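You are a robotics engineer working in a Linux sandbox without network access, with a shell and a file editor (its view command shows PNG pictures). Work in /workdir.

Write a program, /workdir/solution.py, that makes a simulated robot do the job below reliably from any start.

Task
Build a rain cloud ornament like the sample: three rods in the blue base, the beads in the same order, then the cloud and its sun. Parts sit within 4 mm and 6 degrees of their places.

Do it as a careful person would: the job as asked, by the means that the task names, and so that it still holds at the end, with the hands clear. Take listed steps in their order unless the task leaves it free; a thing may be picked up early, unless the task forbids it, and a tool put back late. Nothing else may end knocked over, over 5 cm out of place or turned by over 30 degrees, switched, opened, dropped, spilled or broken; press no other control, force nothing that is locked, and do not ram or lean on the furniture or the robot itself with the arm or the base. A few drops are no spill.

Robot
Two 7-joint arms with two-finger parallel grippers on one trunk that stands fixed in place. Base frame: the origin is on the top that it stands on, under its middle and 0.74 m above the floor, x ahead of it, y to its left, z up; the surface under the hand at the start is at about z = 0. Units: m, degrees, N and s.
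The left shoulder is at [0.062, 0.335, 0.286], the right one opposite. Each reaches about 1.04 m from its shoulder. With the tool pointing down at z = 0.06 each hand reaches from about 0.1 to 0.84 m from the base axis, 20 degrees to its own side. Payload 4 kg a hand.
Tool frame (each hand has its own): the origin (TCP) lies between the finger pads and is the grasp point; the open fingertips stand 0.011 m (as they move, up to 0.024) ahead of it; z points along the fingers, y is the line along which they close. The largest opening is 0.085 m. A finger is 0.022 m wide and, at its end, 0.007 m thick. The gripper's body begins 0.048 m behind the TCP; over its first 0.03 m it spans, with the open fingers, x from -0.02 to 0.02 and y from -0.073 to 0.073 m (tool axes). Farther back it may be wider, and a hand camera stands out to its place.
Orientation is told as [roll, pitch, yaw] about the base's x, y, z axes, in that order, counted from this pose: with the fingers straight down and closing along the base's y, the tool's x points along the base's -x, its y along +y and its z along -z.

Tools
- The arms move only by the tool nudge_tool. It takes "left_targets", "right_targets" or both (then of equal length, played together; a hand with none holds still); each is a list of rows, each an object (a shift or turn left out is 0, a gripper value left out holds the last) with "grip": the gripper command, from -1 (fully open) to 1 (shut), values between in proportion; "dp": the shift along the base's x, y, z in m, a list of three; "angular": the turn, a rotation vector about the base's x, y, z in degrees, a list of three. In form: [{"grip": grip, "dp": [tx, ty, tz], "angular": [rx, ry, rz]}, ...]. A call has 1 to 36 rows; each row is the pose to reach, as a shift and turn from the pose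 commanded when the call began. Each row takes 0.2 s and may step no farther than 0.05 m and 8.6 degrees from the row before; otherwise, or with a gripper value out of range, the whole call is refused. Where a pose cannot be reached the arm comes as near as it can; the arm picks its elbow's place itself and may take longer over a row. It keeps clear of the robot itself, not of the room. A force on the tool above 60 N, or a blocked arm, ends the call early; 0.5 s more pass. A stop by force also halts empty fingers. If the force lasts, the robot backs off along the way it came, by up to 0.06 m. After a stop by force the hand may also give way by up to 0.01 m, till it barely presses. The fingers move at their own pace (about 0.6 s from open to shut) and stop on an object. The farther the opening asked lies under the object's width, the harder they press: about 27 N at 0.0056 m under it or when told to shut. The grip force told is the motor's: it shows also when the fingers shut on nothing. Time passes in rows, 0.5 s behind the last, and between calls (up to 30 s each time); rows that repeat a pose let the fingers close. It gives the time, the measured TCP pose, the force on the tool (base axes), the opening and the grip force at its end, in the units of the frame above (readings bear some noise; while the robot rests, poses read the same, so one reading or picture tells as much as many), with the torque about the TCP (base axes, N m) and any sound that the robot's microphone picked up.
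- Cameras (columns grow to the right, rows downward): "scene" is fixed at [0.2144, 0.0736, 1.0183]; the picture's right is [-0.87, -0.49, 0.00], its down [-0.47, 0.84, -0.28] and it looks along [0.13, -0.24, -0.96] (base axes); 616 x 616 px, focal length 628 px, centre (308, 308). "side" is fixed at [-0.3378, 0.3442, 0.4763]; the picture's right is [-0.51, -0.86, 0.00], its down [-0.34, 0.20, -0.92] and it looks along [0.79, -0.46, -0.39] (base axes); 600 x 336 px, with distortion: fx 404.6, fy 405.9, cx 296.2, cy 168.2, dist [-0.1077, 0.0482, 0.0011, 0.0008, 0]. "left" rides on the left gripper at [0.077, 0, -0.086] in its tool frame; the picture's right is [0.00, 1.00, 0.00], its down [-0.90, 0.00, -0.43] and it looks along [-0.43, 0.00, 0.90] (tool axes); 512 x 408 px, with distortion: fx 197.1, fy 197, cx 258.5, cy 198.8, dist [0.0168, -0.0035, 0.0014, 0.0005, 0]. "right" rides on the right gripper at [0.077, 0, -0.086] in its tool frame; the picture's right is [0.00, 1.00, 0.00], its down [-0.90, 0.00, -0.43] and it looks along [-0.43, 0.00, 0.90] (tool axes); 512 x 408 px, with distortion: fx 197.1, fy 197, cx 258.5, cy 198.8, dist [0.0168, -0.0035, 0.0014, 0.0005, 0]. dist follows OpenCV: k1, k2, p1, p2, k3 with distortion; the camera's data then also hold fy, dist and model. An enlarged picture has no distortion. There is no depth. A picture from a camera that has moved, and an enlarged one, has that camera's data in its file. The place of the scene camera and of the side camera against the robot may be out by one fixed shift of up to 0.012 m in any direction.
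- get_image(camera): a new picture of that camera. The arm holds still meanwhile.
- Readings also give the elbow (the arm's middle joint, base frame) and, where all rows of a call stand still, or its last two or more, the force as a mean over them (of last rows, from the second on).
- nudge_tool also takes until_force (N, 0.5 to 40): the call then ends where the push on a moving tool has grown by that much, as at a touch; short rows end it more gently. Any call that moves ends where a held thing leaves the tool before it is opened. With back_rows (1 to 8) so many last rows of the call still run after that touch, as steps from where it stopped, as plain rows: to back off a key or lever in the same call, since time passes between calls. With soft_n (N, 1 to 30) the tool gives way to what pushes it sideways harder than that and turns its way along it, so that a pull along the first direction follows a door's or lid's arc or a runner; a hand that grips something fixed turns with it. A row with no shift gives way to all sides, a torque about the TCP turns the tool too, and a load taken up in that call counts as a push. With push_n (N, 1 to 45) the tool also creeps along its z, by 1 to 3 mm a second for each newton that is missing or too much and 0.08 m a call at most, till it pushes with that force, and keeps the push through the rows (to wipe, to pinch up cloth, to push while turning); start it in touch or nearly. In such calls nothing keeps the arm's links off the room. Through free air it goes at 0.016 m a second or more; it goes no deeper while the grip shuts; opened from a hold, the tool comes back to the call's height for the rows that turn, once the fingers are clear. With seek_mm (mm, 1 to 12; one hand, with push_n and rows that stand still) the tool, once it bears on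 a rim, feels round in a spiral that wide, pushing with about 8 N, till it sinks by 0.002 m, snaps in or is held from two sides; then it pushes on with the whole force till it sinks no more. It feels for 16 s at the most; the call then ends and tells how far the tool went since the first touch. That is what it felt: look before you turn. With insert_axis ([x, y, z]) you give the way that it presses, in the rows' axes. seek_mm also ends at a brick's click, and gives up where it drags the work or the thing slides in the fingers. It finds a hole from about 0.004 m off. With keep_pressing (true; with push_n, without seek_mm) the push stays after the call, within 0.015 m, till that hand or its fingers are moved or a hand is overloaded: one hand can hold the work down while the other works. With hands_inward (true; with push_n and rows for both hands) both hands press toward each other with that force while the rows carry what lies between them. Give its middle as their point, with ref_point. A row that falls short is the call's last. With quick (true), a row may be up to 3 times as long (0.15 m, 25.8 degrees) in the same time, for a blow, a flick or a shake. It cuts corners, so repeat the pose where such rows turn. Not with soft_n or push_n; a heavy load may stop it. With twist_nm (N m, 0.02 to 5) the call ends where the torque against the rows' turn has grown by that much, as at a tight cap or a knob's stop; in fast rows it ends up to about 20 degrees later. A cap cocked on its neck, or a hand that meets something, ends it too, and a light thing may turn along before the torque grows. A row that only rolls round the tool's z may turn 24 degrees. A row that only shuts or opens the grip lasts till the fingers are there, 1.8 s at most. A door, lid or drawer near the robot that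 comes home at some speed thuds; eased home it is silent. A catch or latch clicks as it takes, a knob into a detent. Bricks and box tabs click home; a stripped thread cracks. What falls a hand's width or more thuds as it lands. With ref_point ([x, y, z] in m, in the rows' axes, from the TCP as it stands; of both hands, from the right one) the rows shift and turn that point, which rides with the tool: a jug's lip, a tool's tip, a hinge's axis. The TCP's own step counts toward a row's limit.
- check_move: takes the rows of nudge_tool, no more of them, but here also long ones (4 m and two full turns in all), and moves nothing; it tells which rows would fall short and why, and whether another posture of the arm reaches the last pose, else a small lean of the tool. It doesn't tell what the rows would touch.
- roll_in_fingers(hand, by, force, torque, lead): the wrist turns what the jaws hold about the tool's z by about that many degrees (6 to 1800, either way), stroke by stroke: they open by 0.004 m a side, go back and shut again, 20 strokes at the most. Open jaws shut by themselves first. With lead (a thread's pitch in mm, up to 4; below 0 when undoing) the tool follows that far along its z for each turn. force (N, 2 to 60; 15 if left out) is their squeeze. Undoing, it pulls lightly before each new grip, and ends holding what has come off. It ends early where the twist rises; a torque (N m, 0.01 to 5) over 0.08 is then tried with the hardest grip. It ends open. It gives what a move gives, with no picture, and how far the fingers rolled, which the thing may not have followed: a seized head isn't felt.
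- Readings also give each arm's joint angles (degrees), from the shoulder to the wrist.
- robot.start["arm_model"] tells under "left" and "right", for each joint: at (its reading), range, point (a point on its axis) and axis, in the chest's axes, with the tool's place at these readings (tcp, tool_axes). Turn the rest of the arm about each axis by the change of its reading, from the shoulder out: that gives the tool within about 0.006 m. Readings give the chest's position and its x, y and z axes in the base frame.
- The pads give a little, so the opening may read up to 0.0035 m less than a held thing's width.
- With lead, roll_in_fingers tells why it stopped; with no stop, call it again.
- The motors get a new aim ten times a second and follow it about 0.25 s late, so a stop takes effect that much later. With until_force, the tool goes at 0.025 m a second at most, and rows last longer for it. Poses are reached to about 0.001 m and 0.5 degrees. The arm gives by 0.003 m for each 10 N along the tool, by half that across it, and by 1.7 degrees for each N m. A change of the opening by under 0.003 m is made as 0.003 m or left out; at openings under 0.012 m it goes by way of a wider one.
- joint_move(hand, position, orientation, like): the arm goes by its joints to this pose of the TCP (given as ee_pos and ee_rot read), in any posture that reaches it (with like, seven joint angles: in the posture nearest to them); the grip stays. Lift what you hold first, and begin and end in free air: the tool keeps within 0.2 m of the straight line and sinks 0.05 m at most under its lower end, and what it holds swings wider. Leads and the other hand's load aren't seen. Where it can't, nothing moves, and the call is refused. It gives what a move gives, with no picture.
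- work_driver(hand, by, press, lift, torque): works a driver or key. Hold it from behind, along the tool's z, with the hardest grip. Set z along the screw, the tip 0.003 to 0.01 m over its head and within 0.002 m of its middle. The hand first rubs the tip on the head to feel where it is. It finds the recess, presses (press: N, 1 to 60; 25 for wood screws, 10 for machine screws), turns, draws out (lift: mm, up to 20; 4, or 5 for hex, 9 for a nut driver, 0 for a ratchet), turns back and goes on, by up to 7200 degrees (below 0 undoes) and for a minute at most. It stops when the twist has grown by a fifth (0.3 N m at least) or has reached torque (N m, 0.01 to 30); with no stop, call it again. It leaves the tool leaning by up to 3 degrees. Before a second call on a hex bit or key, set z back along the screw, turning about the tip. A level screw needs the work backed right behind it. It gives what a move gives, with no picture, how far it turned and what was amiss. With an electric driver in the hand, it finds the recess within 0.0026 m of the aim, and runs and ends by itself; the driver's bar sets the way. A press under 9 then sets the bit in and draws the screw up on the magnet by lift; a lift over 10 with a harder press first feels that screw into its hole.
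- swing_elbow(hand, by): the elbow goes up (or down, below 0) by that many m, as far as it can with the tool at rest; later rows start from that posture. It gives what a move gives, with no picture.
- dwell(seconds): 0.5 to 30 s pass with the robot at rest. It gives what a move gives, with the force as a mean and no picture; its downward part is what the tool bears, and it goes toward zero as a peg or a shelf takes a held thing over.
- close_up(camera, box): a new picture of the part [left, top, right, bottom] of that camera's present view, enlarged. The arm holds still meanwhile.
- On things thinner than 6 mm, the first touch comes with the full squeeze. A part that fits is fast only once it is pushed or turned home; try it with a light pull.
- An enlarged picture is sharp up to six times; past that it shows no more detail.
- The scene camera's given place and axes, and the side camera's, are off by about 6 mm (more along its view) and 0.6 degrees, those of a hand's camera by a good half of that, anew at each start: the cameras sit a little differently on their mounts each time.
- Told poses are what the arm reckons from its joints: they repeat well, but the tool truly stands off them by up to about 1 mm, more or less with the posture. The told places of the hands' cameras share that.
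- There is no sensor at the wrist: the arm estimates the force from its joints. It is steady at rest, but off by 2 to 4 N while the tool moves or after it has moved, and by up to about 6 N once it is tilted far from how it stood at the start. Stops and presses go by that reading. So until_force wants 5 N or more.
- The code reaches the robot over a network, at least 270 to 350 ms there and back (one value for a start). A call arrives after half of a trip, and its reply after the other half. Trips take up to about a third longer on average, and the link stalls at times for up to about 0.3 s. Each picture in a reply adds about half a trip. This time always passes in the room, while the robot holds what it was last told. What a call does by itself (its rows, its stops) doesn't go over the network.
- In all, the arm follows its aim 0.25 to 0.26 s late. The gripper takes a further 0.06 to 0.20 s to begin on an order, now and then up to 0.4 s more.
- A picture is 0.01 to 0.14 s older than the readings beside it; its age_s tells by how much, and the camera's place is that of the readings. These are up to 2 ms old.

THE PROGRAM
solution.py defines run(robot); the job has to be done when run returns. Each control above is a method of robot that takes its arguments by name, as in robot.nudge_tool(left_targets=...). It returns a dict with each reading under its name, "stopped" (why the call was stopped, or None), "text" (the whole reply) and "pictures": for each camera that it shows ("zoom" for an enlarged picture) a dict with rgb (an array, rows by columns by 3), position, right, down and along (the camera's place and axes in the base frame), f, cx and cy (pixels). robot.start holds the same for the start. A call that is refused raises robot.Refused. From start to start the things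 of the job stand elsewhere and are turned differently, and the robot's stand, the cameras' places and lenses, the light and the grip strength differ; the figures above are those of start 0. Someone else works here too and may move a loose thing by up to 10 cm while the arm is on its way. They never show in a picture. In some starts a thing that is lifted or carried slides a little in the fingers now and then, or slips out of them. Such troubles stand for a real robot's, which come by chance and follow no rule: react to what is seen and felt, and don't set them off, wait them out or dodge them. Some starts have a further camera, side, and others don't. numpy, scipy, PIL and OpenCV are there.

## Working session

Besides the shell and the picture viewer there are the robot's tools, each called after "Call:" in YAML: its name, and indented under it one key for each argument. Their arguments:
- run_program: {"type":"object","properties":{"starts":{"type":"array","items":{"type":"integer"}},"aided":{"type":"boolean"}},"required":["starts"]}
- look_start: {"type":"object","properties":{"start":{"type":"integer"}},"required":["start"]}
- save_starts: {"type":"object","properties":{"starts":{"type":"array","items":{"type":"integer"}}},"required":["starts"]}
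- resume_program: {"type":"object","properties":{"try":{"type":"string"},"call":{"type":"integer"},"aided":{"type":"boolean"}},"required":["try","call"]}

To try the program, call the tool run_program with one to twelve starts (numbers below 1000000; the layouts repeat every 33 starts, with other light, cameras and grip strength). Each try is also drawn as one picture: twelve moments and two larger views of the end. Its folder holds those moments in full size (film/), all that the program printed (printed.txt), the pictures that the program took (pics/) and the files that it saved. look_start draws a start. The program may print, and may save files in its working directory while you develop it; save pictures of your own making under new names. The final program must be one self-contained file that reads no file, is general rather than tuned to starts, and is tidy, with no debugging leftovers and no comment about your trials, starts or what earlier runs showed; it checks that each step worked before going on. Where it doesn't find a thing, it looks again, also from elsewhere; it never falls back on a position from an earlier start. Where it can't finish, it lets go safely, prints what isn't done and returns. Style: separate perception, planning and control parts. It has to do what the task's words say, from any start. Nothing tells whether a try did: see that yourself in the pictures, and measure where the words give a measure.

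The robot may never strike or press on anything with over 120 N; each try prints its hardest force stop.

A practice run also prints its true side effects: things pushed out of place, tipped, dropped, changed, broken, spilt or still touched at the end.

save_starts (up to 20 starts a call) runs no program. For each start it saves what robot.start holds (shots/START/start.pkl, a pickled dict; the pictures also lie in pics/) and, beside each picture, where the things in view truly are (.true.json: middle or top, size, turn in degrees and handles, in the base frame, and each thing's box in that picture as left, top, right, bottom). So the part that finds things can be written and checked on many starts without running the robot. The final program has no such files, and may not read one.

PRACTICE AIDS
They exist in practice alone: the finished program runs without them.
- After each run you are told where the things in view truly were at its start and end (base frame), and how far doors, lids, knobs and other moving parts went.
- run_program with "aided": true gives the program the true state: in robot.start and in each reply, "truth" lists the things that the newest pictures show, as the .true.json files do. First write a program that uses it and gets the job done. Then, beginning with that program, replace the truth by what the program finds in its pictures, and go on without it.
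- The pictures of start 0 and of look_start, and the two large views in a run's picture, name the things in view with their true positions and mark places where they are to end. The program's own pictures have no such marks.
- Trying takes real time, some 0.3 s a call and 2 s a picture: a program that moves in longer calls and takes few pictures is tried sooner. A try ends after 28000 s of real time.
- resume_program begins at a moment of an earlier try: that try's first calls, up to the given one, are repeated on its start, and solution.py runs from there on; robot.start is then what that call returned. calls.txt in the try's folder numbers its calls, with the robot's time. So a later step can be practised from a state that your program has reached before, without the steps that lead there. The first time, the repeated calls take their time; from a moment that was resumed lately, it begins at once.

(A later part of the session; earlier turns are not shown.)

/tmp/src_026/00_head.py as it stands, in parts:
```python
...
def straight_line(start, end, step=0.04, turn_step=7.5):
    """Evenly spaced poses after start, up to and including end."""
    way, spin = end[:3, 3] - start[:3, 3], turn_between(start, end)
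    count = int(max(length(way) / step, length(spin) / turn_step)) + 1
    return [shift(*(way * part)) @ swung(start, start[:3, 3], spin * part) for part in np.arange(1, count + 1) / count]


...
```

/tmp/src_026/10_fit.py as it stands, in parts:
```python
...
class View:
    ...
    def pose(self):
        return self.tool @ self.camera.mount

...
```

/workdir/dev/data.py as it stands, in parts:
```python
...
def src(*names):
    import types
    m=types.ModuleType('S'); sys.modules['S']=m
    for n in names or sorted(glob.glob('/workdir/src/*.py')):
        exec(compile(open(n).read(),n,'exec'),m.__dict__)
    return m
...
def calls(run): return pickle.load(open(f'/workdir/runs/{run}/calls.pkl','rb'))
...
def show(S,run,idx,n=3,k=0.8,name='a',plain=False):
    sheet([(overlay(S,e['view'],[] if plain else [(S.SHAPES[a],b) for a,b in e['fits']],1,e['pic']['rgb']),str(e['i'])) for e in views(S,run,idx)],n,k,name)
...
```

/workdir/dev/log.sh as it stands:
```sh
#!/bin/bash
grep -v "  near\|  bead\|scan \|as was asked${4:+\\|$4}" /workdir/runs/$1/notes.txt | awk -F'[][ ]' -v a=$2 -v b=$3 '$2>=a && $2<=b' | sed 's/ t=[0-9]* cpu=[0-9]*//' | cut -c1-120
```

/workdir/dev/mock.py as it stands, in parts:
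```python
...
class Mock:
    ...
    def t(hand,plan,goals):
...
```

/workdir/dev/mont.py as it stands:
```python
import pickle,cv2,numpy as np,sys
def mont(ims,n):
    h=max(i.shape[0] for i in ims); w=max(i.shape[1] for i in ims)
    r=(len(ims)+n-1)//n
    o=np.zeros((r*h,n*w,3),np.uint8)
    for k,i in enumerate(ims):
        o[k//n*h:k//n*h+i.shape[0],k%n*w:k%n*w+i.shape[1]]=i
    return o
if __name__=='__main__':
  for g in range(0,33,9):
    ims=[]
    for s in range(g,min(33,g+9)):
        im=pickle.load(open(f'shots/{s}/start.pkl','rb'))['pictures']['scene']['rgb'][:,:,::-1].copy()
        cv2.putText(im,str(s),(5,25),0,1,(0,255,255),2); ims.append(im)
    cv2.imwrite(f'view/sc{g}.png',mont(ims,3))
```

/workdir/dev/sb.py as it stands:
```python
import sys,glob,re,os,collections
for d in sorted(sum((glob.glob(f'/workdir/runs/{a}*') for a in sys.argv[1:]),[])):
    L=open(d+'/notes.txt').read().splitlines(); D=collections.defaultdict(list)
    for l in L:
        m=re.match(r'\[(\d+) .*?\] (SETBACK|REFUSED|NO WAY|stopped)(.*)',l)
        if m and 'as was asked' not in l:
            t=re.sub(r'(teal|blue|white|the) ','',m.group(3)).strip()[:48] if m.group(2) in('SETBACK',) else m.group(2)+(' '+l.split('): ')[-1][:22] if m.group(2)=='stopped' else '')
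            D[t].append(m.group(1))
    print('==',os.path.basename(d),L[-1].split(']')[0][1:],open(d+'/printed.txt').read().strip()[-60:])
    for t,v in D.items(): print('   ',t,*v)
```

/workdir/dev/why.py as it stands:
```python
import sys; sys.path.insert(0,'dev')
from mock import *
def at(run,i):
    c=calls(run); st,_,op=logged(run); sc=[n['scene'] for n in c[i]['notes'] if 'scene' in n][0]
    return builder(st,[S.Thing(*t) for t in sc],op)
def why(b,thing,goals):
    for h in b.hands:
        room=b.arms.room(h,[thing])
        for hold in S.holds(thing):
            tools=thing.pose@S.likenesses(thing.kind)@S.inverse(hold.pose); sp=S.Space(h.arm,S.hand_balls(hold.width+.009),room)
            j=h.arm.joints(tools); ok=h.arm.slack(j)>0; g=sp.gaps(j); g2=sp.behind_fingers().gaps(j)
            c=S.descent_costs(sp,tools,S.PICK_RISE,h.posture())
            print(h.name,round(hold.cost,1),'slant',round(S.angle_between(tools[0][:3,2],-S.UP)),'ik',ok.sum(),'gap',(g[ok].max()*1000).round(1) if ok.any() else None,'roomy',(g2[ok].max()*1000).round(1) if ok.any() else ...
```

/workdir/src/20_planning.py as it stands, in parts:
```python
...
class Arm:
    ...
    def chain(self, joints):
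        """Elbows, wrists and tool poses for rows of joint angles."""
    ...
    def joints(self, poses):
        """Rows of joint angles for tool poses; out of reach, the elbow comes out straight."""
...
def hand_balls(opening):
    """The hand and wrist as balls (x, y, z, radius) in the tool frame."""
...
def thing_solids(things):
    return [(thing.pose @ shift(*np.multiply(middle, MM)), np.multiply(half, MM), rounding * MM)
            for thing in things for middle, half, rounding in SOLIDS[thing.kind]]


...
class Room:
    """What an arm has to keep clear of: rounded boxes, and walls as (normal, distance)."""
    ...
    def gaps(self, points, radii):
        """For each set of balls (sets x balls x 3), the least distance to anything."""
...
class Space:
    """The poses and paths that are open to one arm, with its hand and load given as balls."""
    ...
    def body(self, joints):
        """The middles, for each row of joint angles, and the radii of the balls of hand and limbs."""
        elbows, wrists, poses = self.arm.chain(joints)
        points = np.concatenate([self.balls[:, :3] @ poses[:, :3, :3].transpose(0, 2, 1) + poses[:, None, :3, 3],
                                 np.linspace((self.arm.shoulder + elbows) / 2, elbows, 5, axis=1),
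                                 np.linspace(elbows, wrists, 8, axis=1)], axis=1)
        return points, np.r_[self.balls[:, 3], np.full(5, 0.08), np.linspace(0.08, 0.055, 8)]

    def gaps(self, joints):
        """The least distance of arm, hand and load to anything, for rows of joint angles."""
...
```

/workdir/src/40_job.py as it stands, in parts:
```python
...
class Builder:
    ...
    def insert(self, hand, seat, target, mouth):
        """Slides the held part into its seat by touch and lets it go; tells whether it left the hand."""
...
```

Call:
run_program:
  starts: [200,201,202,203,204,205,206,207,208,209,210]

```text
start 200: the program ran to its end; ended at 846 s after 456 calls; force stops 0; side effects: none; picture: runs/031_start200/film.png
truly, at the start (base frame, m): ornament base middle [0.232, -0.126, 0.015], turned 131.0 degrees; raindrop bead middle [0.418, 0.103, 0.014], turned 164.0 degrees; raindrop bead middle [0.302, -0.009, 0.014], turned -105.0 degrees; raindrop bead middle [0.12, 0.188, 0.01], turned 159.0 degrees; raindrop bead middle [0.428, 0.039, 0.014], turned -101.0 degrees; raindrop bead middle [0.354, -0.082, 0.014], turned 106.0 degrees; raindrop bead middle [0.417, -0.14, 0.014], turned 40.0 degrees; raindrop bead middle [0.422, -0.055, 0.014], turned -52.0 degrees; raindrop bead middle [0.425, 0.173, 0.014], turned -84.0 degrees; raindrop bead middle [0.335, 0.251, 0.014], turned -76.0 degrees; brass rod middle [0.255, -0.28, 0.076], turned -98.0 degrees; brass rod middle [0.249, -0.325, 0.076], turned -98.0 degrees; brass rod middle [0.243, -0.37, 0.076], turned -98.0 degrees; plywood cloud middle [0.375, -0.273, 0.029], turned 61.0 degrees; plywood sun middle [0.196, -0.383, 0.039], turned -98.0 degrees; sample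 ornament middle [0.578, -0.121, 0.121], turned -72.0 degrees
truly, at the end (base frame, m): ornament base middle [0.232, -0.126, 0.015], turned 131.0 degrees; raindrop bead middle [0.259, -0.158, 0.044], turned 139.0 degrees; raindrop bead middle [0.204, -0.095, 0.044], turned -126.0 degrees; raindrop bead middle [0.204, -0.094, 0.071], turned -66.0 degrees; raindrop bead middle [0.232, -0.126, 0.044], turned -97.0 degrees; raindrop bead middle [0.232, -0.127, 0.071], turned 19.0 degrees; raindrop bead middle [0.232, -0.126, 0.098], turned 40.0 degrees; raindrop bead middle [0.259, -0.158, 0.071], turned 7.0 degrees; raindrop bead middle [0.26, -0.158, 0.098], turned -119.0 degrees; raindrop bead middle [0.205, -0.095, 0.098], turned -113.0 degrees; brass rod middle [0.232, -0.126, 0.072], turned -94.0 degrees; brass rod middle [0.259, -0.158, 0.072], turned -94.0 degrees; brass rod middle [0.204, -0.095, 0.072], turned -93.0 degrees; plywood cloud middle [0.232, -0.126, 0.151], turned 131.0 degrees; plywood sun middle [0.205, -0.095, 0.172], turned -50.0 degrees; bead board middle [0.165, 0.096, 0.01], turned -72.0 degrees
The ornament is built.

start 201: the program ran to its end; ended at 639 s after 366 calls; force stops 0; side effects: none; picture: runs/031_start201/film.png
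truly, at the start (base frame, m): ornament base middle [0.191, 0.15, 0.015], turned 3.0 degrees; raindrop bead middle [0.391, 0.209, 0.014], turned -73.0 degrees; raindrop bead middle [0.274, 0.332, 0.026], turned 165.0 degrees; raindrop bead middle [0.421, 0.298, 0.014], turned -14.0 degrees; raindrop bead middle [0.4, 0.438, 0.014], turned 160.0 degrees; raindrop bead middle [0.294, 0.476, 0.014], turned -79.0 degrees; raindrop bead middle [0.339, 0.46, 0.014], turned 18.0 degrees; raindrop bead middle [0.176, 0.412, 0.014], turned -41.0 degrees; raindrop bead middle [0.413, 0.166, 0.014], turned -88.0 degrees; raindrop bead middle [0.222, 0.475, 0.014], turned -59.0 degrees; brass rod middle [0.219, -0.008, 0.076], turned -61.0 degrees; brass rod middle [0.241, -0.047, 0.076], turned -61.0 degrees; brass rod middle [0.263, -0.087, 0.076], turned -61.0 degrees; plywood cloud middle [0.447, -0.152, 0.029], turned 89.0 degrees; plywood sun middle [0.233, -0.126, 0.039], turned -61.0 degrees; sample ornament middle [0.586, 0.096, 0.121], turned -80.0 degrees
truly, at the end (base frame, m): ornament base middle [0.191, 0.15, 0.015], turned 3.0 degrees; raindrop bead middle [0.191, 0.15, 0.071], turned -80.0 degrees; raindrop bead middle [0.191, 0.151, 0.098], turned -154.0 degrees; raindrop bead middle [0.149, 0.149, 0.098], turned 51.0 degrees; raindrop bead middle [0.233, 0.153, 0.071], turned -121.0 degrees; raindrop bead middle [0.234, 0.153, 0.098], turned -2.0 degrees; raindrop bead middle [0.233, 0.153, 0.044], turned 86.0 degrees; raindrop bead middle [0.149, 0.148, 0.071], turned 27.0 degrees; raindrop bead middle [0.191, 0.15, 0.044], turned -124.0 degrees; raindrop bead middle [0.149, 0.148, 0.044], turned -122.0 degrees; brass rod middle [0.191, 0.151, 0.072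], turned -57.0 degrees; brass rod middle [0.149, 0.148, 0.072], turned -57.0 degrees; brass rod middle [0.233, 0.153, 0.072], turned -55.0 degrees; plywood cloud middle [0.192, 0.152, 0.151], turned 3.0 degrees; plywood sun middle [0.233, 0.154, 0.172], turned 3.0 degrees; rod holder middle [0.202, -0.08, 0.02], turned -61.0 degrees
The ornament is built.

start 202: the program ran to its end; ended at 867 s after 474 calls; force stops 0; side effects: none; picture: runs/031_start202/film.png
truly, at the start (base frame, m): ornament base middle [0.469, -0.174, 0.015], turned -174.0 degrees; raindrop bead middle [0.169, 0.178, 0.01], turned 104.0 degrees; raindrop bead middle [0.335, -0.031, 0.014], turned -72.0 degrees; raindrop bead middle [0.237, 0.216, 0.014], turned 24.0 degrees; raindrop bead middle [0.47, -0.095, 0.014], turned 136.0 degrees; raindrop bead middle [0.346, 0.221, 0.014], turned 97.0 degrees; raindrop bead middle [0.323, -0.181, 0.014], turned 156.0 degrees; raindrop bead middle [0.295, -0.251, 0.014], turned 67.0 degrees; raindrop bead middle [0.447, 0.017, 0.014], turned 46.0 degrees; raindrop bead middle [0.438, 0.077, 0.014], turned 127.0 degrees; brass rod middle [0.451, -0.279, 0.076], turned -89.0 degrees; brass rod middle [0.452, -0.324, 0.076], turned -89.0 degrees; brass rod middle [0.453, -0.369, 0.076], turned -89.0 degrees; plywood cloud middle [0.154, -0.197, 0.029], turned -100.0 degrees; plywood sun middle [0.409, -0.39, 0.039], turned -89.0 degrees; sample ornament middle [0.629, -0.388, 0.121], turned -55.0 degrees
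truly, at the end (base frame, m): ornament base middle [0.469, -0.174, 0.015], turned -174.0 degrees; raindrop bead middle [0.511, -0.169, 0.044], turned -136.0 degrees; raindrop bead middle [0.47, -0.174, 0.098], turned -91.0 degrees; raindrop bead middle [0.427, -0.179, 0.071], turned -34.0 degrees; raindrop bead middle [0.511, -0.17, 0.098], turned 160.0 degrees; raindrop bead middle [0.428, -0.179, 0.098], turned -150.0 degrees; raindrop bead middle [0.511, -0.17, 0.071], turned -96.0 degrees; raindrop bead middle [0.427, -0.178, 0.044], turned 89.0 degrees; raindrop bead middle [0.469, -0.174, 0.044], turned 26.0 degrees; raindrop bead middle [0.469, -0.174, 0.071], turned 87.0 degrees; brass rod middle [0.469, -0.174, 0.072], turned -84.0 degrees; brass rod middle [0.511, -0.169, 0.072], turned -99.0 degrees; brass rod middle [0.427, -0.179, 0.072], turned -52.0 degrees; plywood cloud middle [0.468, -0.174, 0.151], turned -174.0 degrees; plywood sun middle [0.428, -0.179, 0.172], turned 7.0 degrees; rod holder middle [0.402, -0.335, 0.02], turned -89.0 degrees
The ornament is built.

start 203: the program ran to its end; ended at 624 s after 392 calls; force stops 0; side effects: none; picture: runs/031_start203/film.png
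truly, at the start (base frame, m): ornament base middle [0.439, -0.171, 0.015], turned -161.0 degrees; raindrop bead middle [0.388, -0.035, 0.014], turned -86.0 degrees; raindrop bead middle [0.467, 0.079, 0.014], turned 158.0 degrees; raindrop bead middle [0.313, 0.222, 0.014], turned -112.0 degrees; raindrop bead middle [0.271, -0.171, 0.014], turned 0.0 degrees; raindrop bead middle [0.2, -0.223, 0.014], turned -71.0 degrees; raindrop bead middle [0.23, 0.147, 0.014], turned 24.0 degrees; raindrop bead middle [0.442, 0.157, 0.014], turned 105.0 degrees; raindrop bead middle [0.285, -0.227, 0.014], turned 2.0 degrees; raindrop bead middle [0.405, 0.206, 0.014], turned 54.0 degrees; brass rod middle [0.374, -0.362, 0.076], turned -101.0 degrees; brass rod middle [0.365, -0.406, 0.076], turned -101.0 degrees; brass rod middle [0.357, -0.45, 0.076], turned -101.0 degrees; plywood cloud middle [0.244, -0.28, 0.029], turned -174.0 degrees; plywood sun middle [0.309, -0.461, 0.039], turned -101.0 degrees; sample ornament middle [0.605, -0.353, 0.121], turned -85.0 degrees
truly, at the end (base frame, m): ornament base middle [0.439, -0.171, 0.015], turned -161.0 degrees; raindrop bead middle [0.439, -0.171, 0.071], turned -106.0 degrees; raindrop bead middle [0.439, -0.17, 0.098], turned 129.0 degrees; raindrop bead middle [0.439, -0.171, 0.044], turned -132.0 degrees; raindrop bead middle [0.48, -0.157, 0.098], turned -23.0 degrees; raindrop bead middle [0.399, -0.185, 0.098], turned -31.0 degrees; raindrop bead middle [0.399, -0.184, 0.044], turned -153.0 degrees; raindrop bead middle [0.479, -0.157, 0.071], turned 87.0 degrees; raindrop bead middle [0.4, -0.185, 0.071], turned 0.0 degrees; raindrop bead middle [0.479, -0.158, 0.044], turned -9.0 degrees; brass rod middle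 [0.439, -0.171, 0.072], turned -101.0 degrees; brass rod middle [0.479, -0.157, 0.072], turned -100.0 degrees; brass rod middle [0.399, -0.184, 0.072], turned -56.0 degrees; plywood cloud middle [0.439, -0.171, 0.151], turned -161.0 degrees; plywood sun middle [0.401, -0.184, 0.172], turned 19.0 degrees; bead board middle [0.335, 0.09, 0.01], turned -90.0 degrees
The ornament is built.

start 204: the program ran to its end; ended at 703 s after 412 calls; force stops 0; side effects: none; picture: runs/031_start204/film.png
truly, at the start (base frame, m): ornament base middle [0.364, 0.104, 0.015], turned 164.0 degrees; raindrop bead middle [-0.051, 0.066, 0.014], turned 40.0 degrees; raindrop bead middle [0.192, 0.145, 0.014], turned -178.0 degrees; raindrop bead middle [0.064, 0.185, 0.014], turned -168.0 degrees; raindrop bead middle [0.319, -0.06, 0.014], turned -44.0 degrees; raindrop bead middle [-0.028, 0.109, 0.014], turned -21.0 degrees; raindrop bead middle [0.164, -0.018, 0.014], turned 118.0 degrees; raindrop bead middle [0.425, -0.077, 0.014], turned -115.0 degrees; raindrop bead middle [0.177, 0.069, 0.026], turned 61.0 degrees; raindrop bead middle [0.218, -0.157, 0.014], turned 129.0 degrees; brass rod middle [0.411, -0.174, 0.076], turned -34.0 degrees; brass rod middle [0.448, -0.2, 0.076], turned -34.0 degrees; brass rod middle [0.485, -0.225, 0.076], turned -34.0 degrees; plywood cloud middle [0.294, -0.379, 0.029], turned -47.0 degrees; plywood sun middle [0.476, -0.273, 0.039], turned -34.0 degrees; rod holder middle [0.428, -0.247, 0.02], turned -34.0 degrees
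truly, at the end (base frame, m): ornament base middle [0.364, 0.104, 0.015], turned 164.0 degrees; raindrop bead middle [0.324, 0.115, 0.098], turned 142.0 degrees; raindrop bead middle [0.404, 0.093, 0.071], turned 136.0 degrees; raindrop bead middle [0.324, 0.115, 0.071], turned -126.0 degrees; raindrop bead middle [0.405, 0.093, 0.098], turned -54.0 degrees; raindrop bead middle [0.404, 0.093, 0.044], turned -21.0 degrees; raindrop bead middle [0.324, 0.116, 0.044], turned 102.0 degrees; raindrop bead middle [0.365, 0.104, 0.098], turned -98.0 degrees; raindrop bead middle [0.364, 0.105, 0.044], turned 6.0 degrees; raindrop bead middle [0.365, 0.104, 0.071], turned 170.0 degrees; brass rod middle [0.364, 0.104, 0.072], turned -16.0 degrees; brass rod middle [0.405, 0.093, 0.072], turned -16.0 degrees; brass rod middle [0.324, 0.116, 0.072], turned -17.0 degrees; plywood cloud middle [0.364, 0.104, 0.151], turned 164.0 degrees; plywood sun middle [0.325, 0.115, 0.172], turned -16.0 degrees; bead board middle [0.103, 0.088, 0.01], turned -45.0 degrees
The ornament is built.

start 205: the program ran to its end; ended at 663 s after 394 calls; force stops 0; side effects: none; picture: runs/031_start205/film.png
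truly, at the start (base frame, m): ornament base middle [0.276, -0.212, 0.015], turned 155.0 degrees; raindrop bead middle [0.201, 0.182, 0.014], turned 98.0 degrees; raindrop bead middle [0.417, -0.011, 0.014], turned 52.0 degrees; raindrop bead middle [0.278, 0.226, 0.014], turned -39.0 degrees; raindrop bead middle [0.445, 0.178, 0.014], turned -79.0 degrees; raindrop bead middle [0.346, 0.204, 0.014], turned 164.0 degrees; raindrop bead middle [0.366, -0.072, 0.014], turned 120.0 degrees; raindrop bead middle [0.456, -0.176, 0.014], turned -135.0 degrees; raindrop bead middle [0.133, 0.0, 0.026], turned 147.0 degrees; raindrop bead middle [0.447, 0.11, 0.014], turned -154.0 degrees; brass rod middle [0.338, -0.355, 0.076], turned -98.0 degrees; brass rod middle [0.332, -0.4, 0.076], turned -98.0 degrees; brass rod middle [0.326, -0.445, 0.076], turned -98.0 degrees; plywood cloud middle [0.432, -0.283, 0.029], turned 62.0 degrees; plywood sun middle [0.279, -0.458, 0.039], turned -98.0 degrees; sample ornament middle [0.579, -0.336, 0.121], turned -92.0 degrees
truly, at the end (base frame, m): ornament base middle [0.276, -0.212, 0.015], turned 155.0 degrees; raindrop bead middle [0.315, -0.23, 0.044], turned 154.0 degrees; raindrop bead middle [0.238, -0.195, 0.044], turned 14.0 degrees; raindrop bead middle [0.239, -0.195, 0.071], turned -55.0 degrees; raindrop bead middle [0.276, -0.212, 0.044], turned -112.0 degrees; raindrop bead middle [0.277, -0.212, 0.071], turned 140.0 degrees; raindrop bead middle [0.315, -0.23, 0.071], turned 95.0 degrees; raindrop bead middle [0.277, -0.213, 0.098], turned -159.0 degrees; raindrop bead middle [0.316, -0.23, 0.098], turned 151.0 degrees; raindrop bead middle [0.238, -0.195, 0.098], turned 93.0 degrees; brass rod middle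 [0.276, -0.212, 0.072], turned -99.0 degrees; brass rod middle [0.315, -0.23, 0.072], turned -69.0 degrees; brass rod middle [0.238, -0.195, 0.072], turned -54.0 degrees; plywood cloud middle [0.276, -0.212, 0.151], turned 155.0 degrees; plywood sun middle [0.239, -0.194, 0.172], turned -24.0 degrees; bead board middle [0.214, -0.014, 0.01], turned -64.0 degrees
The ornament is built.

start 206: the program ran to its end; ended at 636 s after 378 calls; force stops 0; side effects: none; picture: runs/031_start206/film.png
truly, at the start (base frame, m): ornament base middle [0.312, -0.082, 0.015], turned -93.0 degrees; raindrop bead middle [0.219, -0.058, 0.014], turned 58.0 degrees; raindrop bead middle [0.415, -0.011, 0.014], turned 84.0 degrees; raindrop bead middle [0.42, 0.102, 0.014], turned -4.0 degrees; raindrop bead middle [0.346, 0.142, 0.014], turned -103.0 degrees; raindrop bead middle [0.227, -0.172, 0.014], turned -42.0 degrees; raindrop bead middle [0.402, 0.177, 0.014], turned 164.0 degrees; raindrop bead middle [0.307, 0.277, 0.014], turned -99.0 degrees; raindrop bead middle [0.254, 0.163, 0.026], turned 76.0 degrees; raindrop bead middle [0.199, -0.111, 0.014], turned -39.0 degrees; brass rod middle [0.345, -0.288, 0.076], turned -86.0 degrees; brass rod middle [0.348, -0.333, 0.076], turned -86.0 degrees; brass rod middle [0.352, -0.378, 0.076], turned -86.0 degrees; plywood cloud middle [0.465, -0.122, 0.029], turned 34.0 degrees; plywood sun middle [0.308, -0.401, 0.039], turned -86.0 degrees; sample ornament middle [0.551, -0.355, 0.121], turned -70.0 degrees
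truly, at the end (base frame, m): ornament base middle [0.312, -0.083, 0.015], turned -93.0 degrees; raindrop bead middle [0.312, -0.083, 0.071], turned 20.0 degrees; raindrop bead middle [0.313, -0.083, 0.098], turned 63.0 degrees; raindrop bead middle [0.315, -0.04, 0.098], turned 7.0 degrees; raindrop bead middle [0.31, -0.124, 0.071], turned 171.0 degrees; raindrop bead middle [0.31, -0.125, 0.098], turned -12.0 degrees; raindrop bead middle [0.315, -0.04, 0.071], turned 176.0 degrees; raindrop bead middle [0.31, -0.124, 0.044], turned -102.0 degrees; raindrop bead middle [0.312, -0.082, 0.044], turned 16.0 degrees; raindrop bead middle [0.315, -0.04, 0.044], turned -42.0 degrees; brass rod middle [0.312, -0.082, 0.072], turned -78.0 degrees; brass rod middle [0.315, -0.04, 0.072], turned -78.0 degrees; brass rod middle [0.31, -0.125, 0.072], turned -35.0 degrees; plywood cloud middle [0.313, -0.084, 0.151], turned -94.0 degrees; plywood sun middle [0.311, -0.125, 0.172], turned -94.0 degrees; bead board middle [0.254, 0.14, 0.01], turned -77.0 degrees
The ornament is built.

start 207: the program ran to its end; ended at 612 s after 371 calls; force stops 0; side effects: none; picture: runs/031_start207/film.png
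truly, at the start (base frame, m): ornament base middle [0.385, -0.062, 0.015], turned -176.0 degrees; raindrop bead middle [0.43, 0.136, 0.014], turned 75.0 degrees; raindrop bead middle [0.291, 0.138, 0.026], turned -71.0 degrees; raindrop bead middle [0.245, 0.194, 0.014], turned -174.0 degrees; raindrop bead middle [0.434, 0.084, 0.01], turned -80.0 degrees; raindrop bead middle [0.257, -0.109, 0.014], turned 89.0 degrees; raindrop bead middle [0.38, 0.208, 0.014], turned -164.0 degrees; raindrop bead middle [0.465, -0.185, 0.014], turned 78.0 degrees; raindrop bead middle [0.299, -0.205, 0.014], turned -46.0 degrees; raindrop bead middle [0.403, -0.159, 0.014], turned -19.0 degrees; brass rod middle [0.4, -0.315, 0.076], turned -89.0 degrees; brass rod middle [0.401, -0.36, 0.076], turned -89.0 degrees; brass rod middle [0.402, -0.405, 0.076], turned -89.0 degrees; plywood cloud middle [0.234, -0.229, 0.029], turned 105.0 degrees; plywood sun middle [0.358, -0.426, 0.039], turned -89.0 degrees; bead board middle [0.324, 0.082, 0.01], turned -89.0 degrees
truly, at the end (base frame, m): ornament base middle [0.385, -0.062, 0.015], turned -176.0 degrees; raindrop bead middle [0.386, -0.062, 0.071], turned 81.0 degrees; raindrop bead middle [0.343, -0.065, 0.044], turned -88.0 degrees; raindrop bead middle [0.385, -0.062, 0.044], turned 138.0 degrees; raindrop bead middle [0.343, -0.065, 0.071], turned -144.0 degrees; raindrop bead middle [0.344, -0.065, 0.098], turned 21.0 degrees; raindrop bead middle [0.427, -0.058, 0.071], turned 170.0 degrees; raindrop bead middle [0.386, -0.062, 0.098], turned 100.0 degrees; raindrop bead middle [0.428, -0.058, 0.098], turned -54.0 degrees; raindrop bead middle [0.427, -0.059, 0.044], turned -45.0 degrees; brass rod middle [0.385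, -0.062, 0.072], turned -10.0 degrees; brass rod middle [0.427, -0.059, 0.072], turned -10.0 degrees; brass rod middle [0.343, -0.065, 0.072], turned 18.0 degrees; plywood cloud middle [0.385, -0.061, 0.151], turned -176.0 degrees; plywood sun middle [0.344, -0.063, 0.172], turned 4.0 degrees; bead board middle [0.324, 0.082, 0.01], turned -89.0 degrees
The ornament is built.

start 208: the program ran to its end; ended at 629 s after 381 calls; force stops 0; side effects: none; picture: runs/031_start208/film.png
truly, at the start (base frame, m): ornament base middle [0.375, -0.362, 0.015], turned -115.0 degrees; raindrop bead middle [0.2, -0.138, 0.014], turned 95.0 degrees; raindrop bead middle [0.377, -0.006, 0.014], turned -80.0 degrees; raindrop bead middle [0.172, 0.057, 0.026], turned 163.0 degrees; raindrop bead middle [0.325, -0.086, 0.014], turned -28.0 degrees; raindrop bead middle [0.136, -0.16, 0.014], turned 2.0 degrees; raindrop bead middle [0.338, -0.176, 0.014], turned 136.0 degrees; raindrop bead middle [0.26, 0.159, 0.014], turned 90.0 degrees; raindrop bead middle [0.378, -0.097, 0.014], turned 74.0 degrees; raindrop bead middle [0.201, 0.137, 0.026], turned -24.0 degrees; brass rod middle [0.254, -0.398, 0.076], turned -91.0 degrees; brass rod middle [0.254, -0.443, 0.076], turned -91.0 degrees; brass rod middle [0.253, -0.488, 0.076], turned -91.0 degrees; plywood cloud middle [0.156, -0.271, 0.029], turned -108.0 degrees; plywood sun middle [0.208, -0.507, 0.039], turned -91.0 degrees; sample ornament middle [0.523, -0.384, 0.121], turned -84.0 degrees
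truly, at the end (base frame, m): ornament base middle [0.375, -0.362, 0.015], turned -115.0 degrees; raindrop bead middle [0.393, -0.324, 0.044], turned 110.0 degrees; raindrop bead middle [0.376, -0.361, 0.098], turned -97.0 degrees; raindrop bead middle [0.358, -0.4, 0.071], turned 75.0 degrees; raindrop bead middle [0.393, -0.323, 0.098], turned -20.0 degrees; raindrop bead middle [0.358, -0.401, 0.098], turned -151.0 degrees; raindrop bead middle [0.394, -0.324, 0.071], turned 150.0 degrees; raindrop bead middle [0.358, -0.4, 0.044], turned 45.0 degrees; raindrop bead middle [0.375, -0.362, 0.044], turned 68.0 degrees; raindrop bead middle [0.375, -0.362, 0.071], turned -85.0 degrees; brass rod middle [0.376, -0.362, 0.072], turned -84.0 degrees; brass rod middle [0.393, -0.324, 0.072], turned -86.0 degrees; brass rod middle [0.358, -0.4, 0.072], turned -28.0 degrees; plywood cloud middle [0.376, -0.363, 0.151], turned -115.0 degrees; plywood sun middle [0.359, -0.401, 0.172], turned -114.0 degrees; sample ornament middle [0.523, -0.384, 0.121], turned -84.0 degrees
The ornament is built.

start 209: the program ran to its end; ended at 656 s after 386 calls; force stops 0; side effects: none; picture: runs/031_start209/film.png
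truly, at the start (base frame, m): ornament base middle [0.328, -0.14, 0.015], turned 111.0 degrees; raindrop bead middle [0.224, -0.037, 0.014], turned 163.0 degrees; raindrop bead middle [0.197, 0.209, 0.014], turned 148.0 degrees; raindrop bead middle [0.15, 0.133, 0.026], turned -127.0 degrees; raindrop bead middle [0.115, -0.213, 0.014], turned 15.0 degrees; raindrop bead middle [0.282, 0.147, 0.026], turned 50.0 degrees; raindrop bead middle [0.054, 0.176, 0.014], turned 104.0 degrees; raindrop bead middle [0.251, -0.255, 0.014], turned 165.0 degrees; raindrop bead middle [0.147, -0.162, 0.014], turned -128.0 degrees; raindrop bead middle [0.046, -0.221, 0.014], turned 16.0 degrees; brass rod middle [0.339, -0.38, 0.076], turned -109.0 degrees; brass rod middle [0.324, -0.422, 0.076], turned -109.0 degrees; brass rod middle [0.31, -0.465, 0.076], turned -109.0 degrees; plywood cloud middle [0.145, -0.455, 0.029], turned 81.0 degrees; plywood sun middle [0.261, -0.469, 0.039], turned -109.0 degrees; sample ornament middle [0.492, -0.306, 0.121], turned -87.0 degrees
truly, at the end (base frame, m): ornament base middle [0.328, -0.14, 0.015], turned 111.0 degrees; raindrop bead middle [0.343, -0.179, 0.044], turned -161.0 degrees; raindrop bead middle [0.329, -0.139, 0.098], turned 176.0 degrees; raindrop bead middle [0.329, -0.14, 0.044], turned 157.0 degrees; raindrop bead middle [0.313, -0.1, 0.071], turned -66.0 degrees; raindrop bead middle [0.329, -0.14, 0.071], turned -26.0 degrees; raindrop bead middle [0.344, -0.179, 0.071], turned 66.0 degrees; raindrop bead middle [0.313, -0.1, 0.044], turned -174.0 degrees; raindrop bead middle [0.344, -0.18, 0.098], turned -123.0 degrees; raindrop bead middle [0.314, -0.1, 0.098], turned 32.0 degrees; brass rod middle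 [0.329, -0.14, 0.072], turned -99.0 degrees; brass rod middle [0.343, -0.179, 0.072], turned -84.0 degrees; brass rod middle [0.314, -0.1, 0.072], turned -10.0 degrees; plywood cloud middle [0.329, -0.139, 0.151], turned 110.0 degrees; plywood sun middle [0.315, -0.1, 0.172], turned -69.0 degrees; sample ornament middle [0.492, -0.306, 0.121], turned -87.0 degrees
The ornament is built.

start 210: the program ran to its end; ended at 2520 s after 1184 calls; force stops 0; side effects: none; picture: runs/031_start210/film.png
truly, at the start (base frame, m): ornament base middle [0.229, -0.226, 0.015], turned 8.0 degrees; raindrop bead middle [0.38, -0.115, 0.014], turned -71.0 degrees; raindrop bead middle [0.471, 0.184, 0.014], turned 117.0 degrees; raindrop bead middle [0.238, 0.094, 0.026], turned -79.0 degrees; raindrop bead middle [0.272, -0.104, 0.014], turned -57.0 degrees; raindrop bead middle [0.417, -0.032, 0.014], turned 66.0 degrees; raindrop bead middle [0.371, -0.002, 0.014], turned 83.0 degrees; raindrop bead middle [0.459, 0.059, 0.014], turned -122.0 degrees; raindrop bead middle [0.206, -0.14, 0.014], turned -82.0 degrees; raindrop bead middle [0.348, -0.253, 0.014], turned -24.0 degrees; brass rod middle [0.361, -0.373, 0.076], turned -119.0 degrees; brass rod middle [0.34, -0.412, 0.076], turned -119.0 degrees; brass rod middle [0.318, -0.451, 0.076], turned -119.0 degrees; plywood cloud middle [0.47, -0.377, 0.029], turned -31.0 degrees; plywood sun middle [0.269, -0.447, 0.039], turned -119.0 degrees; sample ornament middle [0.626, -0.383, 0.121], turned -78.0 degrees
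truly, at the end (base frame, m): ornament base middle [0.235, -0.28, 0.036], turned 8.0 degrees; raindrop bead middle [0.243, -0.335, 0.035], turned 10.0 degrees; raindrop bead middle [0.281, -0.304, 0.037], turned 8.0 degrees; raindrop bead middle [0.285, -0.331, 0.036], turned -171.0 degrees; raindrop bead middle [0.239, -0.309, 0.035], turned -175.0 degrees; raindrop bead middle [0.289, -0.36, 0.036], turned 3.0 degrees; raindrop bead middle [0.247, -0.363, 0.036], turned 7.0 degrees; raindrop bead middle [0.202, -0.346, 0.034], turned -174.0 degrees; raindrop bead middle [0.206, -0.373, 0.034], turned -173.0 degrees; raindrop bead middle [0.199, -0.319, 0.035], turned 9.0 degrees; brass rod middle [0.244, -0.338, 0.036], turned -172.0 degrees; brass rod middle [0.202, -0.345, 0.035], turned -177.0 degrees; brass rod middle [0.285, -0.332, 0.036], turned 7.0 degrees; plywood cloud middle [0.256, -0.416, 0.035], turned 9.0 degrees; plywood sun middle [0.295, 0.227, 0.003], turned 63.0 degrees; rod holder middle [0.292, -0.397, 0.02], turned -119.0 degrees
Not done: sun (the base was not found)
```

```bash
cd /workdir && python dev/sb.py 031; grep -n "insert cloud" runs/031_start210/notes.txt; dev/log.sh 031_start210 340 520 | head -60
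```

```text
== 031_start200 454 t=842 cpu=84 The ornament is built.
    fingers did not close on bead 208
    stopped the held thing left th 324
    left arm did not get through 324
== 031_start201 364 t=635 cpu=28 The ornament is built.
== 031_start202 472 t=864 cpu=106 The ornament is built.
    stopped the held thing left th 192 226
    right arm did not get through 192 226
    bead can't be brought to its place as it is held 254
    REFUSED 273 412
    bead is not where it was 293
== 031_start203 390 t=619 cpu=32 The ornament is built.
    stopped the held thing left th 263
    right arm did not get through 263
== 031_start204 410 t=700 cpu=35 The ornament is built.
    fingers did not close on bead 199
    fingers met something on their way to bead 330
== 031_start205 392 t=660 cpu=43 The ornament is built.
    stopped the held thing left th 153
    left arm did not get through 153
== 031_start206 376 t=633 cpu=29 The ornament is built.
== 031_start207 369 t=609 cpu=35 The ornament is built.
== 031_start208 379 t=626 cpu=29 The ornament is built.
    REFUSED 46
== 031_start209 384 t=653 cpu=30 The ornament is built.
== 031_start210 1182 t=2516 cpu=202 Not done: sun (the base was not found)
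    stopped the held thing left th 213 424
    bead did not come along 213
    base is not where it was 379
    base was not found 450 545 637 726 817 909 1000 1090 1182
206:[363 t=574 cpu=36] insert cloud lift 0 depth 17.5 short -1.6 False
[343] insert blue bead lift 0 depth 54.4 short -0.4 True
[346] seated? blue bead 0.7 64 [-1. -0. -1.] [ 0.1 -0.7 -0.5]
[346] PLAN cloud left 3.4 slant 24 open 0.031 [ 469.2 -376.4   16.2]
[350] measure cloud 0.86 163 [ 0.1 -0.1  0.5] z -1.3 lean 0
[353] grip 0.0145 [-0.2  0.2  0. ]
[357] held cloud 0.87 148 [ 0.8 -0.   4.2] [0.  2.  0.1] w 0.0145
[359] measure base 0.86 107 [-0.8 -0.2  0.4] z 1.0 lean 0
[360] mouth rod 0.79 38 [ 0.6  0.5 -0.  -0.  -0.5 -0.  -0.1 -0.  -0. ]
[360] mouth rod 0.83 39 [ 0.6  0.5 -0.  -0.  -0.5 -0.  -0.1 -0.  -0. ]
[360] mouth rod 0.7 38 [ 0.6  0.5 -0.  -0.  -0.5 -0.  -0.1 -0.  -0. ]
[363] insert cloud lift 0 depth 17.5 short -1.6 False
[366] seated? cloud 0.89 163 [ 0.5 -0.3 -1.1] [ 0.5 -0.3  0.4]
[366] PLAN sun left 4.5 slant 35 open 0.022 [ 268.2 -445.7   49.8]
[370] measure sun 0.76 128 [ 4.1 -1.3 -0.6] z 10.2 lean 0
[373] grip 0.006 [-2.6 -0.   3. ]
[377] held sun 0.64 140 [ 0.7 -0.   3. ] [ 0.1 -0.2 -0.7] w 0.006
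[379] measure base 0.25 126 [-1.3 -0.2  0.1] z 1.1 lean 0
[379] SETBACK the base is not where it was
[406]   large base 0.48 0.42 0.72
[424] stopped joint_move stopped (left hand): the held thing left the tool; the commanded pose is now the measured one
[450] SETBACK the base was not found
[459]   fallen sun 0.76 0.75 423 [285.7 232.2   3.7] 90.3
[488]   large base 0.53 0.49 0.64
```

```bash
cd /workdir && python - <<'E'
import sys; sys.path.insert(0,'/workdir/dev')
from data import *
S=src(); S.note=lambda *a,**k:None
c=calls('031_start210')
for i in range(364,382):
    r=c[i]['reply']
    if 'left_ee_pos' in r: print(i,c[i]['name'],r['clock'],r['left_ee_pos'],r['left_ee_rot'],r['left_joint angles'],r['left_wrist_force'],r['right_joint angles'][:4])
print(c[368]['args'], c[375]['args'])
show(S,'031_start210',[366,370,377,379],2,0.8)
E
```

```text
364 nudge_tool 575.9 [0.2216, -0.2283, 0.1707] [0.0, 21.8, -171.4] [85.3, 43.9, 0.3, 70.7, 23.2, 68.6, -102.8] [0.7, -1.3, -1.2] [-43.6, -8.0, 1.6, 50.0]
365 nudge_tool 577.3 [0.2216, -0.2278, 0.2267] [0.1, 21.7, -171.4] [85.1, 40.9, 0.1, 65.7, 22.4, 75.9, -99.7] [1.5, -1.1, -1.3] [-43.6, -8.0, 1.6, 50.0]
367 nudge_tool 578.9 [0.2214, -0.2275, 0.2256] [0.0, 21.8, -171.4] [85.2, 41.0, 0.1, 65.7, 22.4, 75.9, -99.7] [1.7, -1.1, -1.9] [-43.6, -8.0, 1.6, 50.0]
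368 joint_move 582.8 [0.273, -0.4378, 0.1269] [-0.4, -35.2, -118.8] [63.4, 64.7, -1.0, 41.3, -33.3, 57.4, -110.6] [3.0, 0.3, -0.2] [-43.6, -8.0, 1.6, 50.0]
371 nudge_tool 585.3 [0.2765, -0.4393, 0.098] [-0.3, -35.1, -116.8] [63.5, 66.0, -1.1, 43.8, -34.0, 53.0, -110.1] [1.1, -1.9, 1.9] [-43.6, -8.0, 1.6, 50.0]
372 nudge_tool 588.1 [0.2766, -0.4392, 0.0658] [-0.2, -35.2, -116.9] [63.2, 68.3, -2.0, 44.7, -34.6, 50.1, -107.9] [1.4, -0.2, 4.8] [-43.6, -8.0, 1.6, 50.0]
373 nudge_tool 589.3 [0.2739, -0.4393, 0.0648] [-0.7, -34.8, -116.9] [63.5, 68.6, -1.7, 44.1, -34.4, 50.9, -108.5] [0.7, 0.2, 5.3] [-43.6, -8.0, 1.6, 50.0]
374 nudge_tool 590.9 [0.2754, -0.4389, 0.1269] [-0.4, -34.6, -116.9] [64.0, 64.3, -0.2, 41.8, -33.1, 56.4, -112.7] [0.6, -1.8, -0.9] [-43.6, -8.0, 1.6, 50.0]
375 joint_move 594.5 [0.2793, -0.2192, 0.2599] [0.0, -35.0, -171.7] [52.5, 54.3, -1.1, 39.0, -30.2, 103.0, -64.3] [0.8, -1.4, 1.1] [-43.6, -8.0, 1.6, 50.0]
376 joint_move 595.8 [0.2794, -0.2194, 0.2424] [0.0, -35.0, -171.6] [52.5, 54.6, -1.1, 41.6, -29.9, 100.5, -62.9] [1.4, -0.9, 0.4] [-43.6, -8.0, 1.6, 50.0]
378 nudge_tool 597.5 [0.2803, -0.2189, 0.2279] [0.0, -35.0, -172.6] [52.5, 55.6, -1.3, 42.2, -29.5, 99.6, -61.2] [1.0, -1.1, 0.0] [-43.6, -8.0, 1.6, 50.0]
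380 joint_move 606.0 [0.2802, -0.219, 0.2279] [0.0, -35.0, -172.6] [52.5, 55.6, -1.2, 42.2, -29.5, 99.6, -61.2] [0.8, -1.1, 0.1] [-54.4, 6.8, 2.7, 129.2]
{'hand': 'left', 'position': [0.2725548184420772, -0.43797007540253174, 0.12745947120246093], 'orientation': [-0.16684440695520675, -34.99277749824642, -118.9791323284452], 'like': [63.96325532605936, 64.53178217510374, -0.0, 41.312742730934104, -34.00312597422784, 57.47403532072014, -110.5003783481612]} {'hand': 'left', 'position': [0.2794212440123711, -0.2195426812712039, 0.2600000000000001], 'orientation': [-0.19600074919191743, -35.092305827719564, -171.7375386753513], 'like': [52.984396963525455, 54.71525197647027, -0.0, 38.15395558430474, -31.148345611761567, 103.7824381824065, -64.25363304189716]}
```

View /workdir/view/a.png

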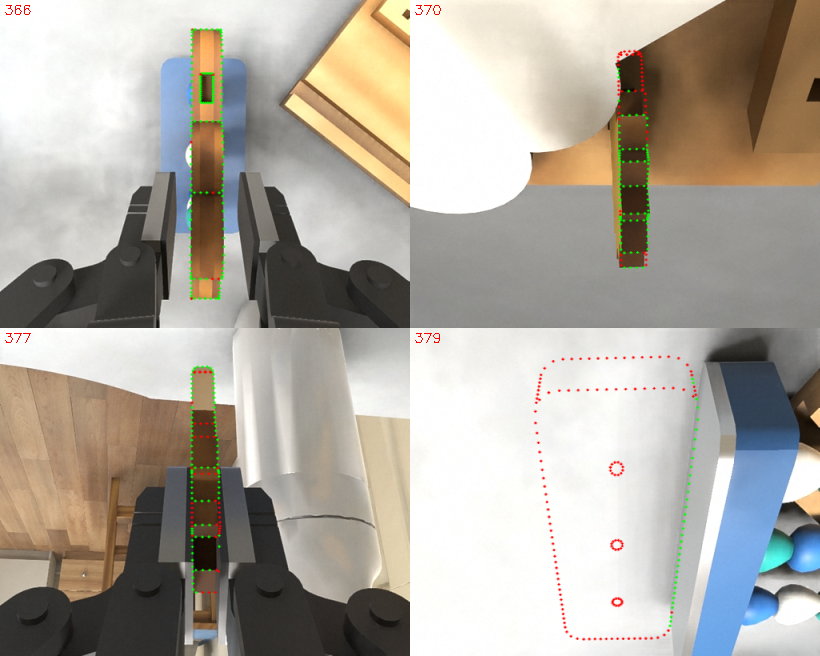

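```bash
cd /workdir && python - <<'E'
import sys; sys.path.insert(0,'/workdir/dev')
from why import *
c=calls('031_start210'); b=at('031_start210',379); h=b.hands[0]
cloud=[t for t in b.scene.things if t.kind=='cloud']; print(cloud[0].pose[:3,3])
room=S.Room(S.thing_solids(cloud),S.NO_WALLS); sp=S.Space(h.arm,S.hand_balls(c[367]['reply']['left_grip_width']),room)
q0,q1=[np.array(c[i]['reply']['left_joint angles']) for i in (367,368)]
def rep(J,name):
    p,r=sp.body(J); g=room.gaps(p,r); k=g.argmin(); gg=room.gaps(p[k][:,None],0.0)-r
    print(name,(g*1000).round()[::2], (sp.balls[gg.argmin()]*1000).round() if gg.argmin()<len(sp.balls) else gg.argmin()-len(gg))
J=np.linspace(q0,q1,41); rep(J,'joint'); print((h.arm.chain(J)[2][::4,:3,3]*1000).round().T)
P=h.arm.chain([q0,q1])[2]; rep(h.arm.joints(S.straight_line(P[0],P[1],0.006)),'line')
print(c[368]['reply']['text'][-400:])
for i in (372,): rep(np.array([c[i]['reply']['left_joint angles']]),'pick')
E
sed -n 366,372p runs/031_start210/calls.txt; ls runs/031_start210/film
```

```text
[ 0.23 -0.23  0.12]
joint [19.  7. -2. -5.  1. 10.  6. 10. 17. 23. 30. 37. 44. 53. 60. 62. 66. 70. 74. 75. 76.] [  0. -19.  11.   8.]
[[ 222.  217.  213.  210.  210.  213.  218.  227.  239.  255.  274.]
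 [-228. -245. -264. -285. -306. -328. -351. -374. -396. -417. -437.]
 [ 226.  205.  186.  170.  157.  146.  137.  132.  128.  126.  126.]]
line [16. 10.  6. 12. 18. 27. 33. 36. 42. 48. 55. 61. 66. 72. 77. 76. 76. 78. 80. 77.] [-10. -18.  24.   1.]
4661]
right_ee_pos: [0.2697, -0.54, 0.6629]
right_ee_rot: [-0.3, 28.0, 135.0]
right_wrist_force: [0.2, -0.3, -0.6]
right_moment: [0.05, 0.14, 0.01]
right_grip_width: 0.014
right_gripper_force: 0.1
right_joint angles: [-43.6, -8.0, 1.6, 50.0, -0.2, 110.1, 0.3]
right_elbow: [0.014, -0.2929, 0.7019]
chest position: [-0.0002, 0.0, 0.2859]
chest axes: [[1.0, 0.0, 0.0], [0.0, 1.0, 0.0], [0.0, 0.0, 1.0]]
pick [57.] [  60.  -24. -155.   26.]
366 577.6 s close_up
367 578.9 s nudge_tool
368 582.8 s joint_move
369 583.1 s close_up
370 583.6 s close_up
371 585.3 s nudge_tool
372 588.1 s nudge_tool
00_0s.png
01_54s.png
02_139s.png
03_220s.png
04_341s.png
05_652s.png
06_809s.png
07_1119s.png
08_1384s.png
09_1708s.png
10_2343s.png
11_2520s.png
```

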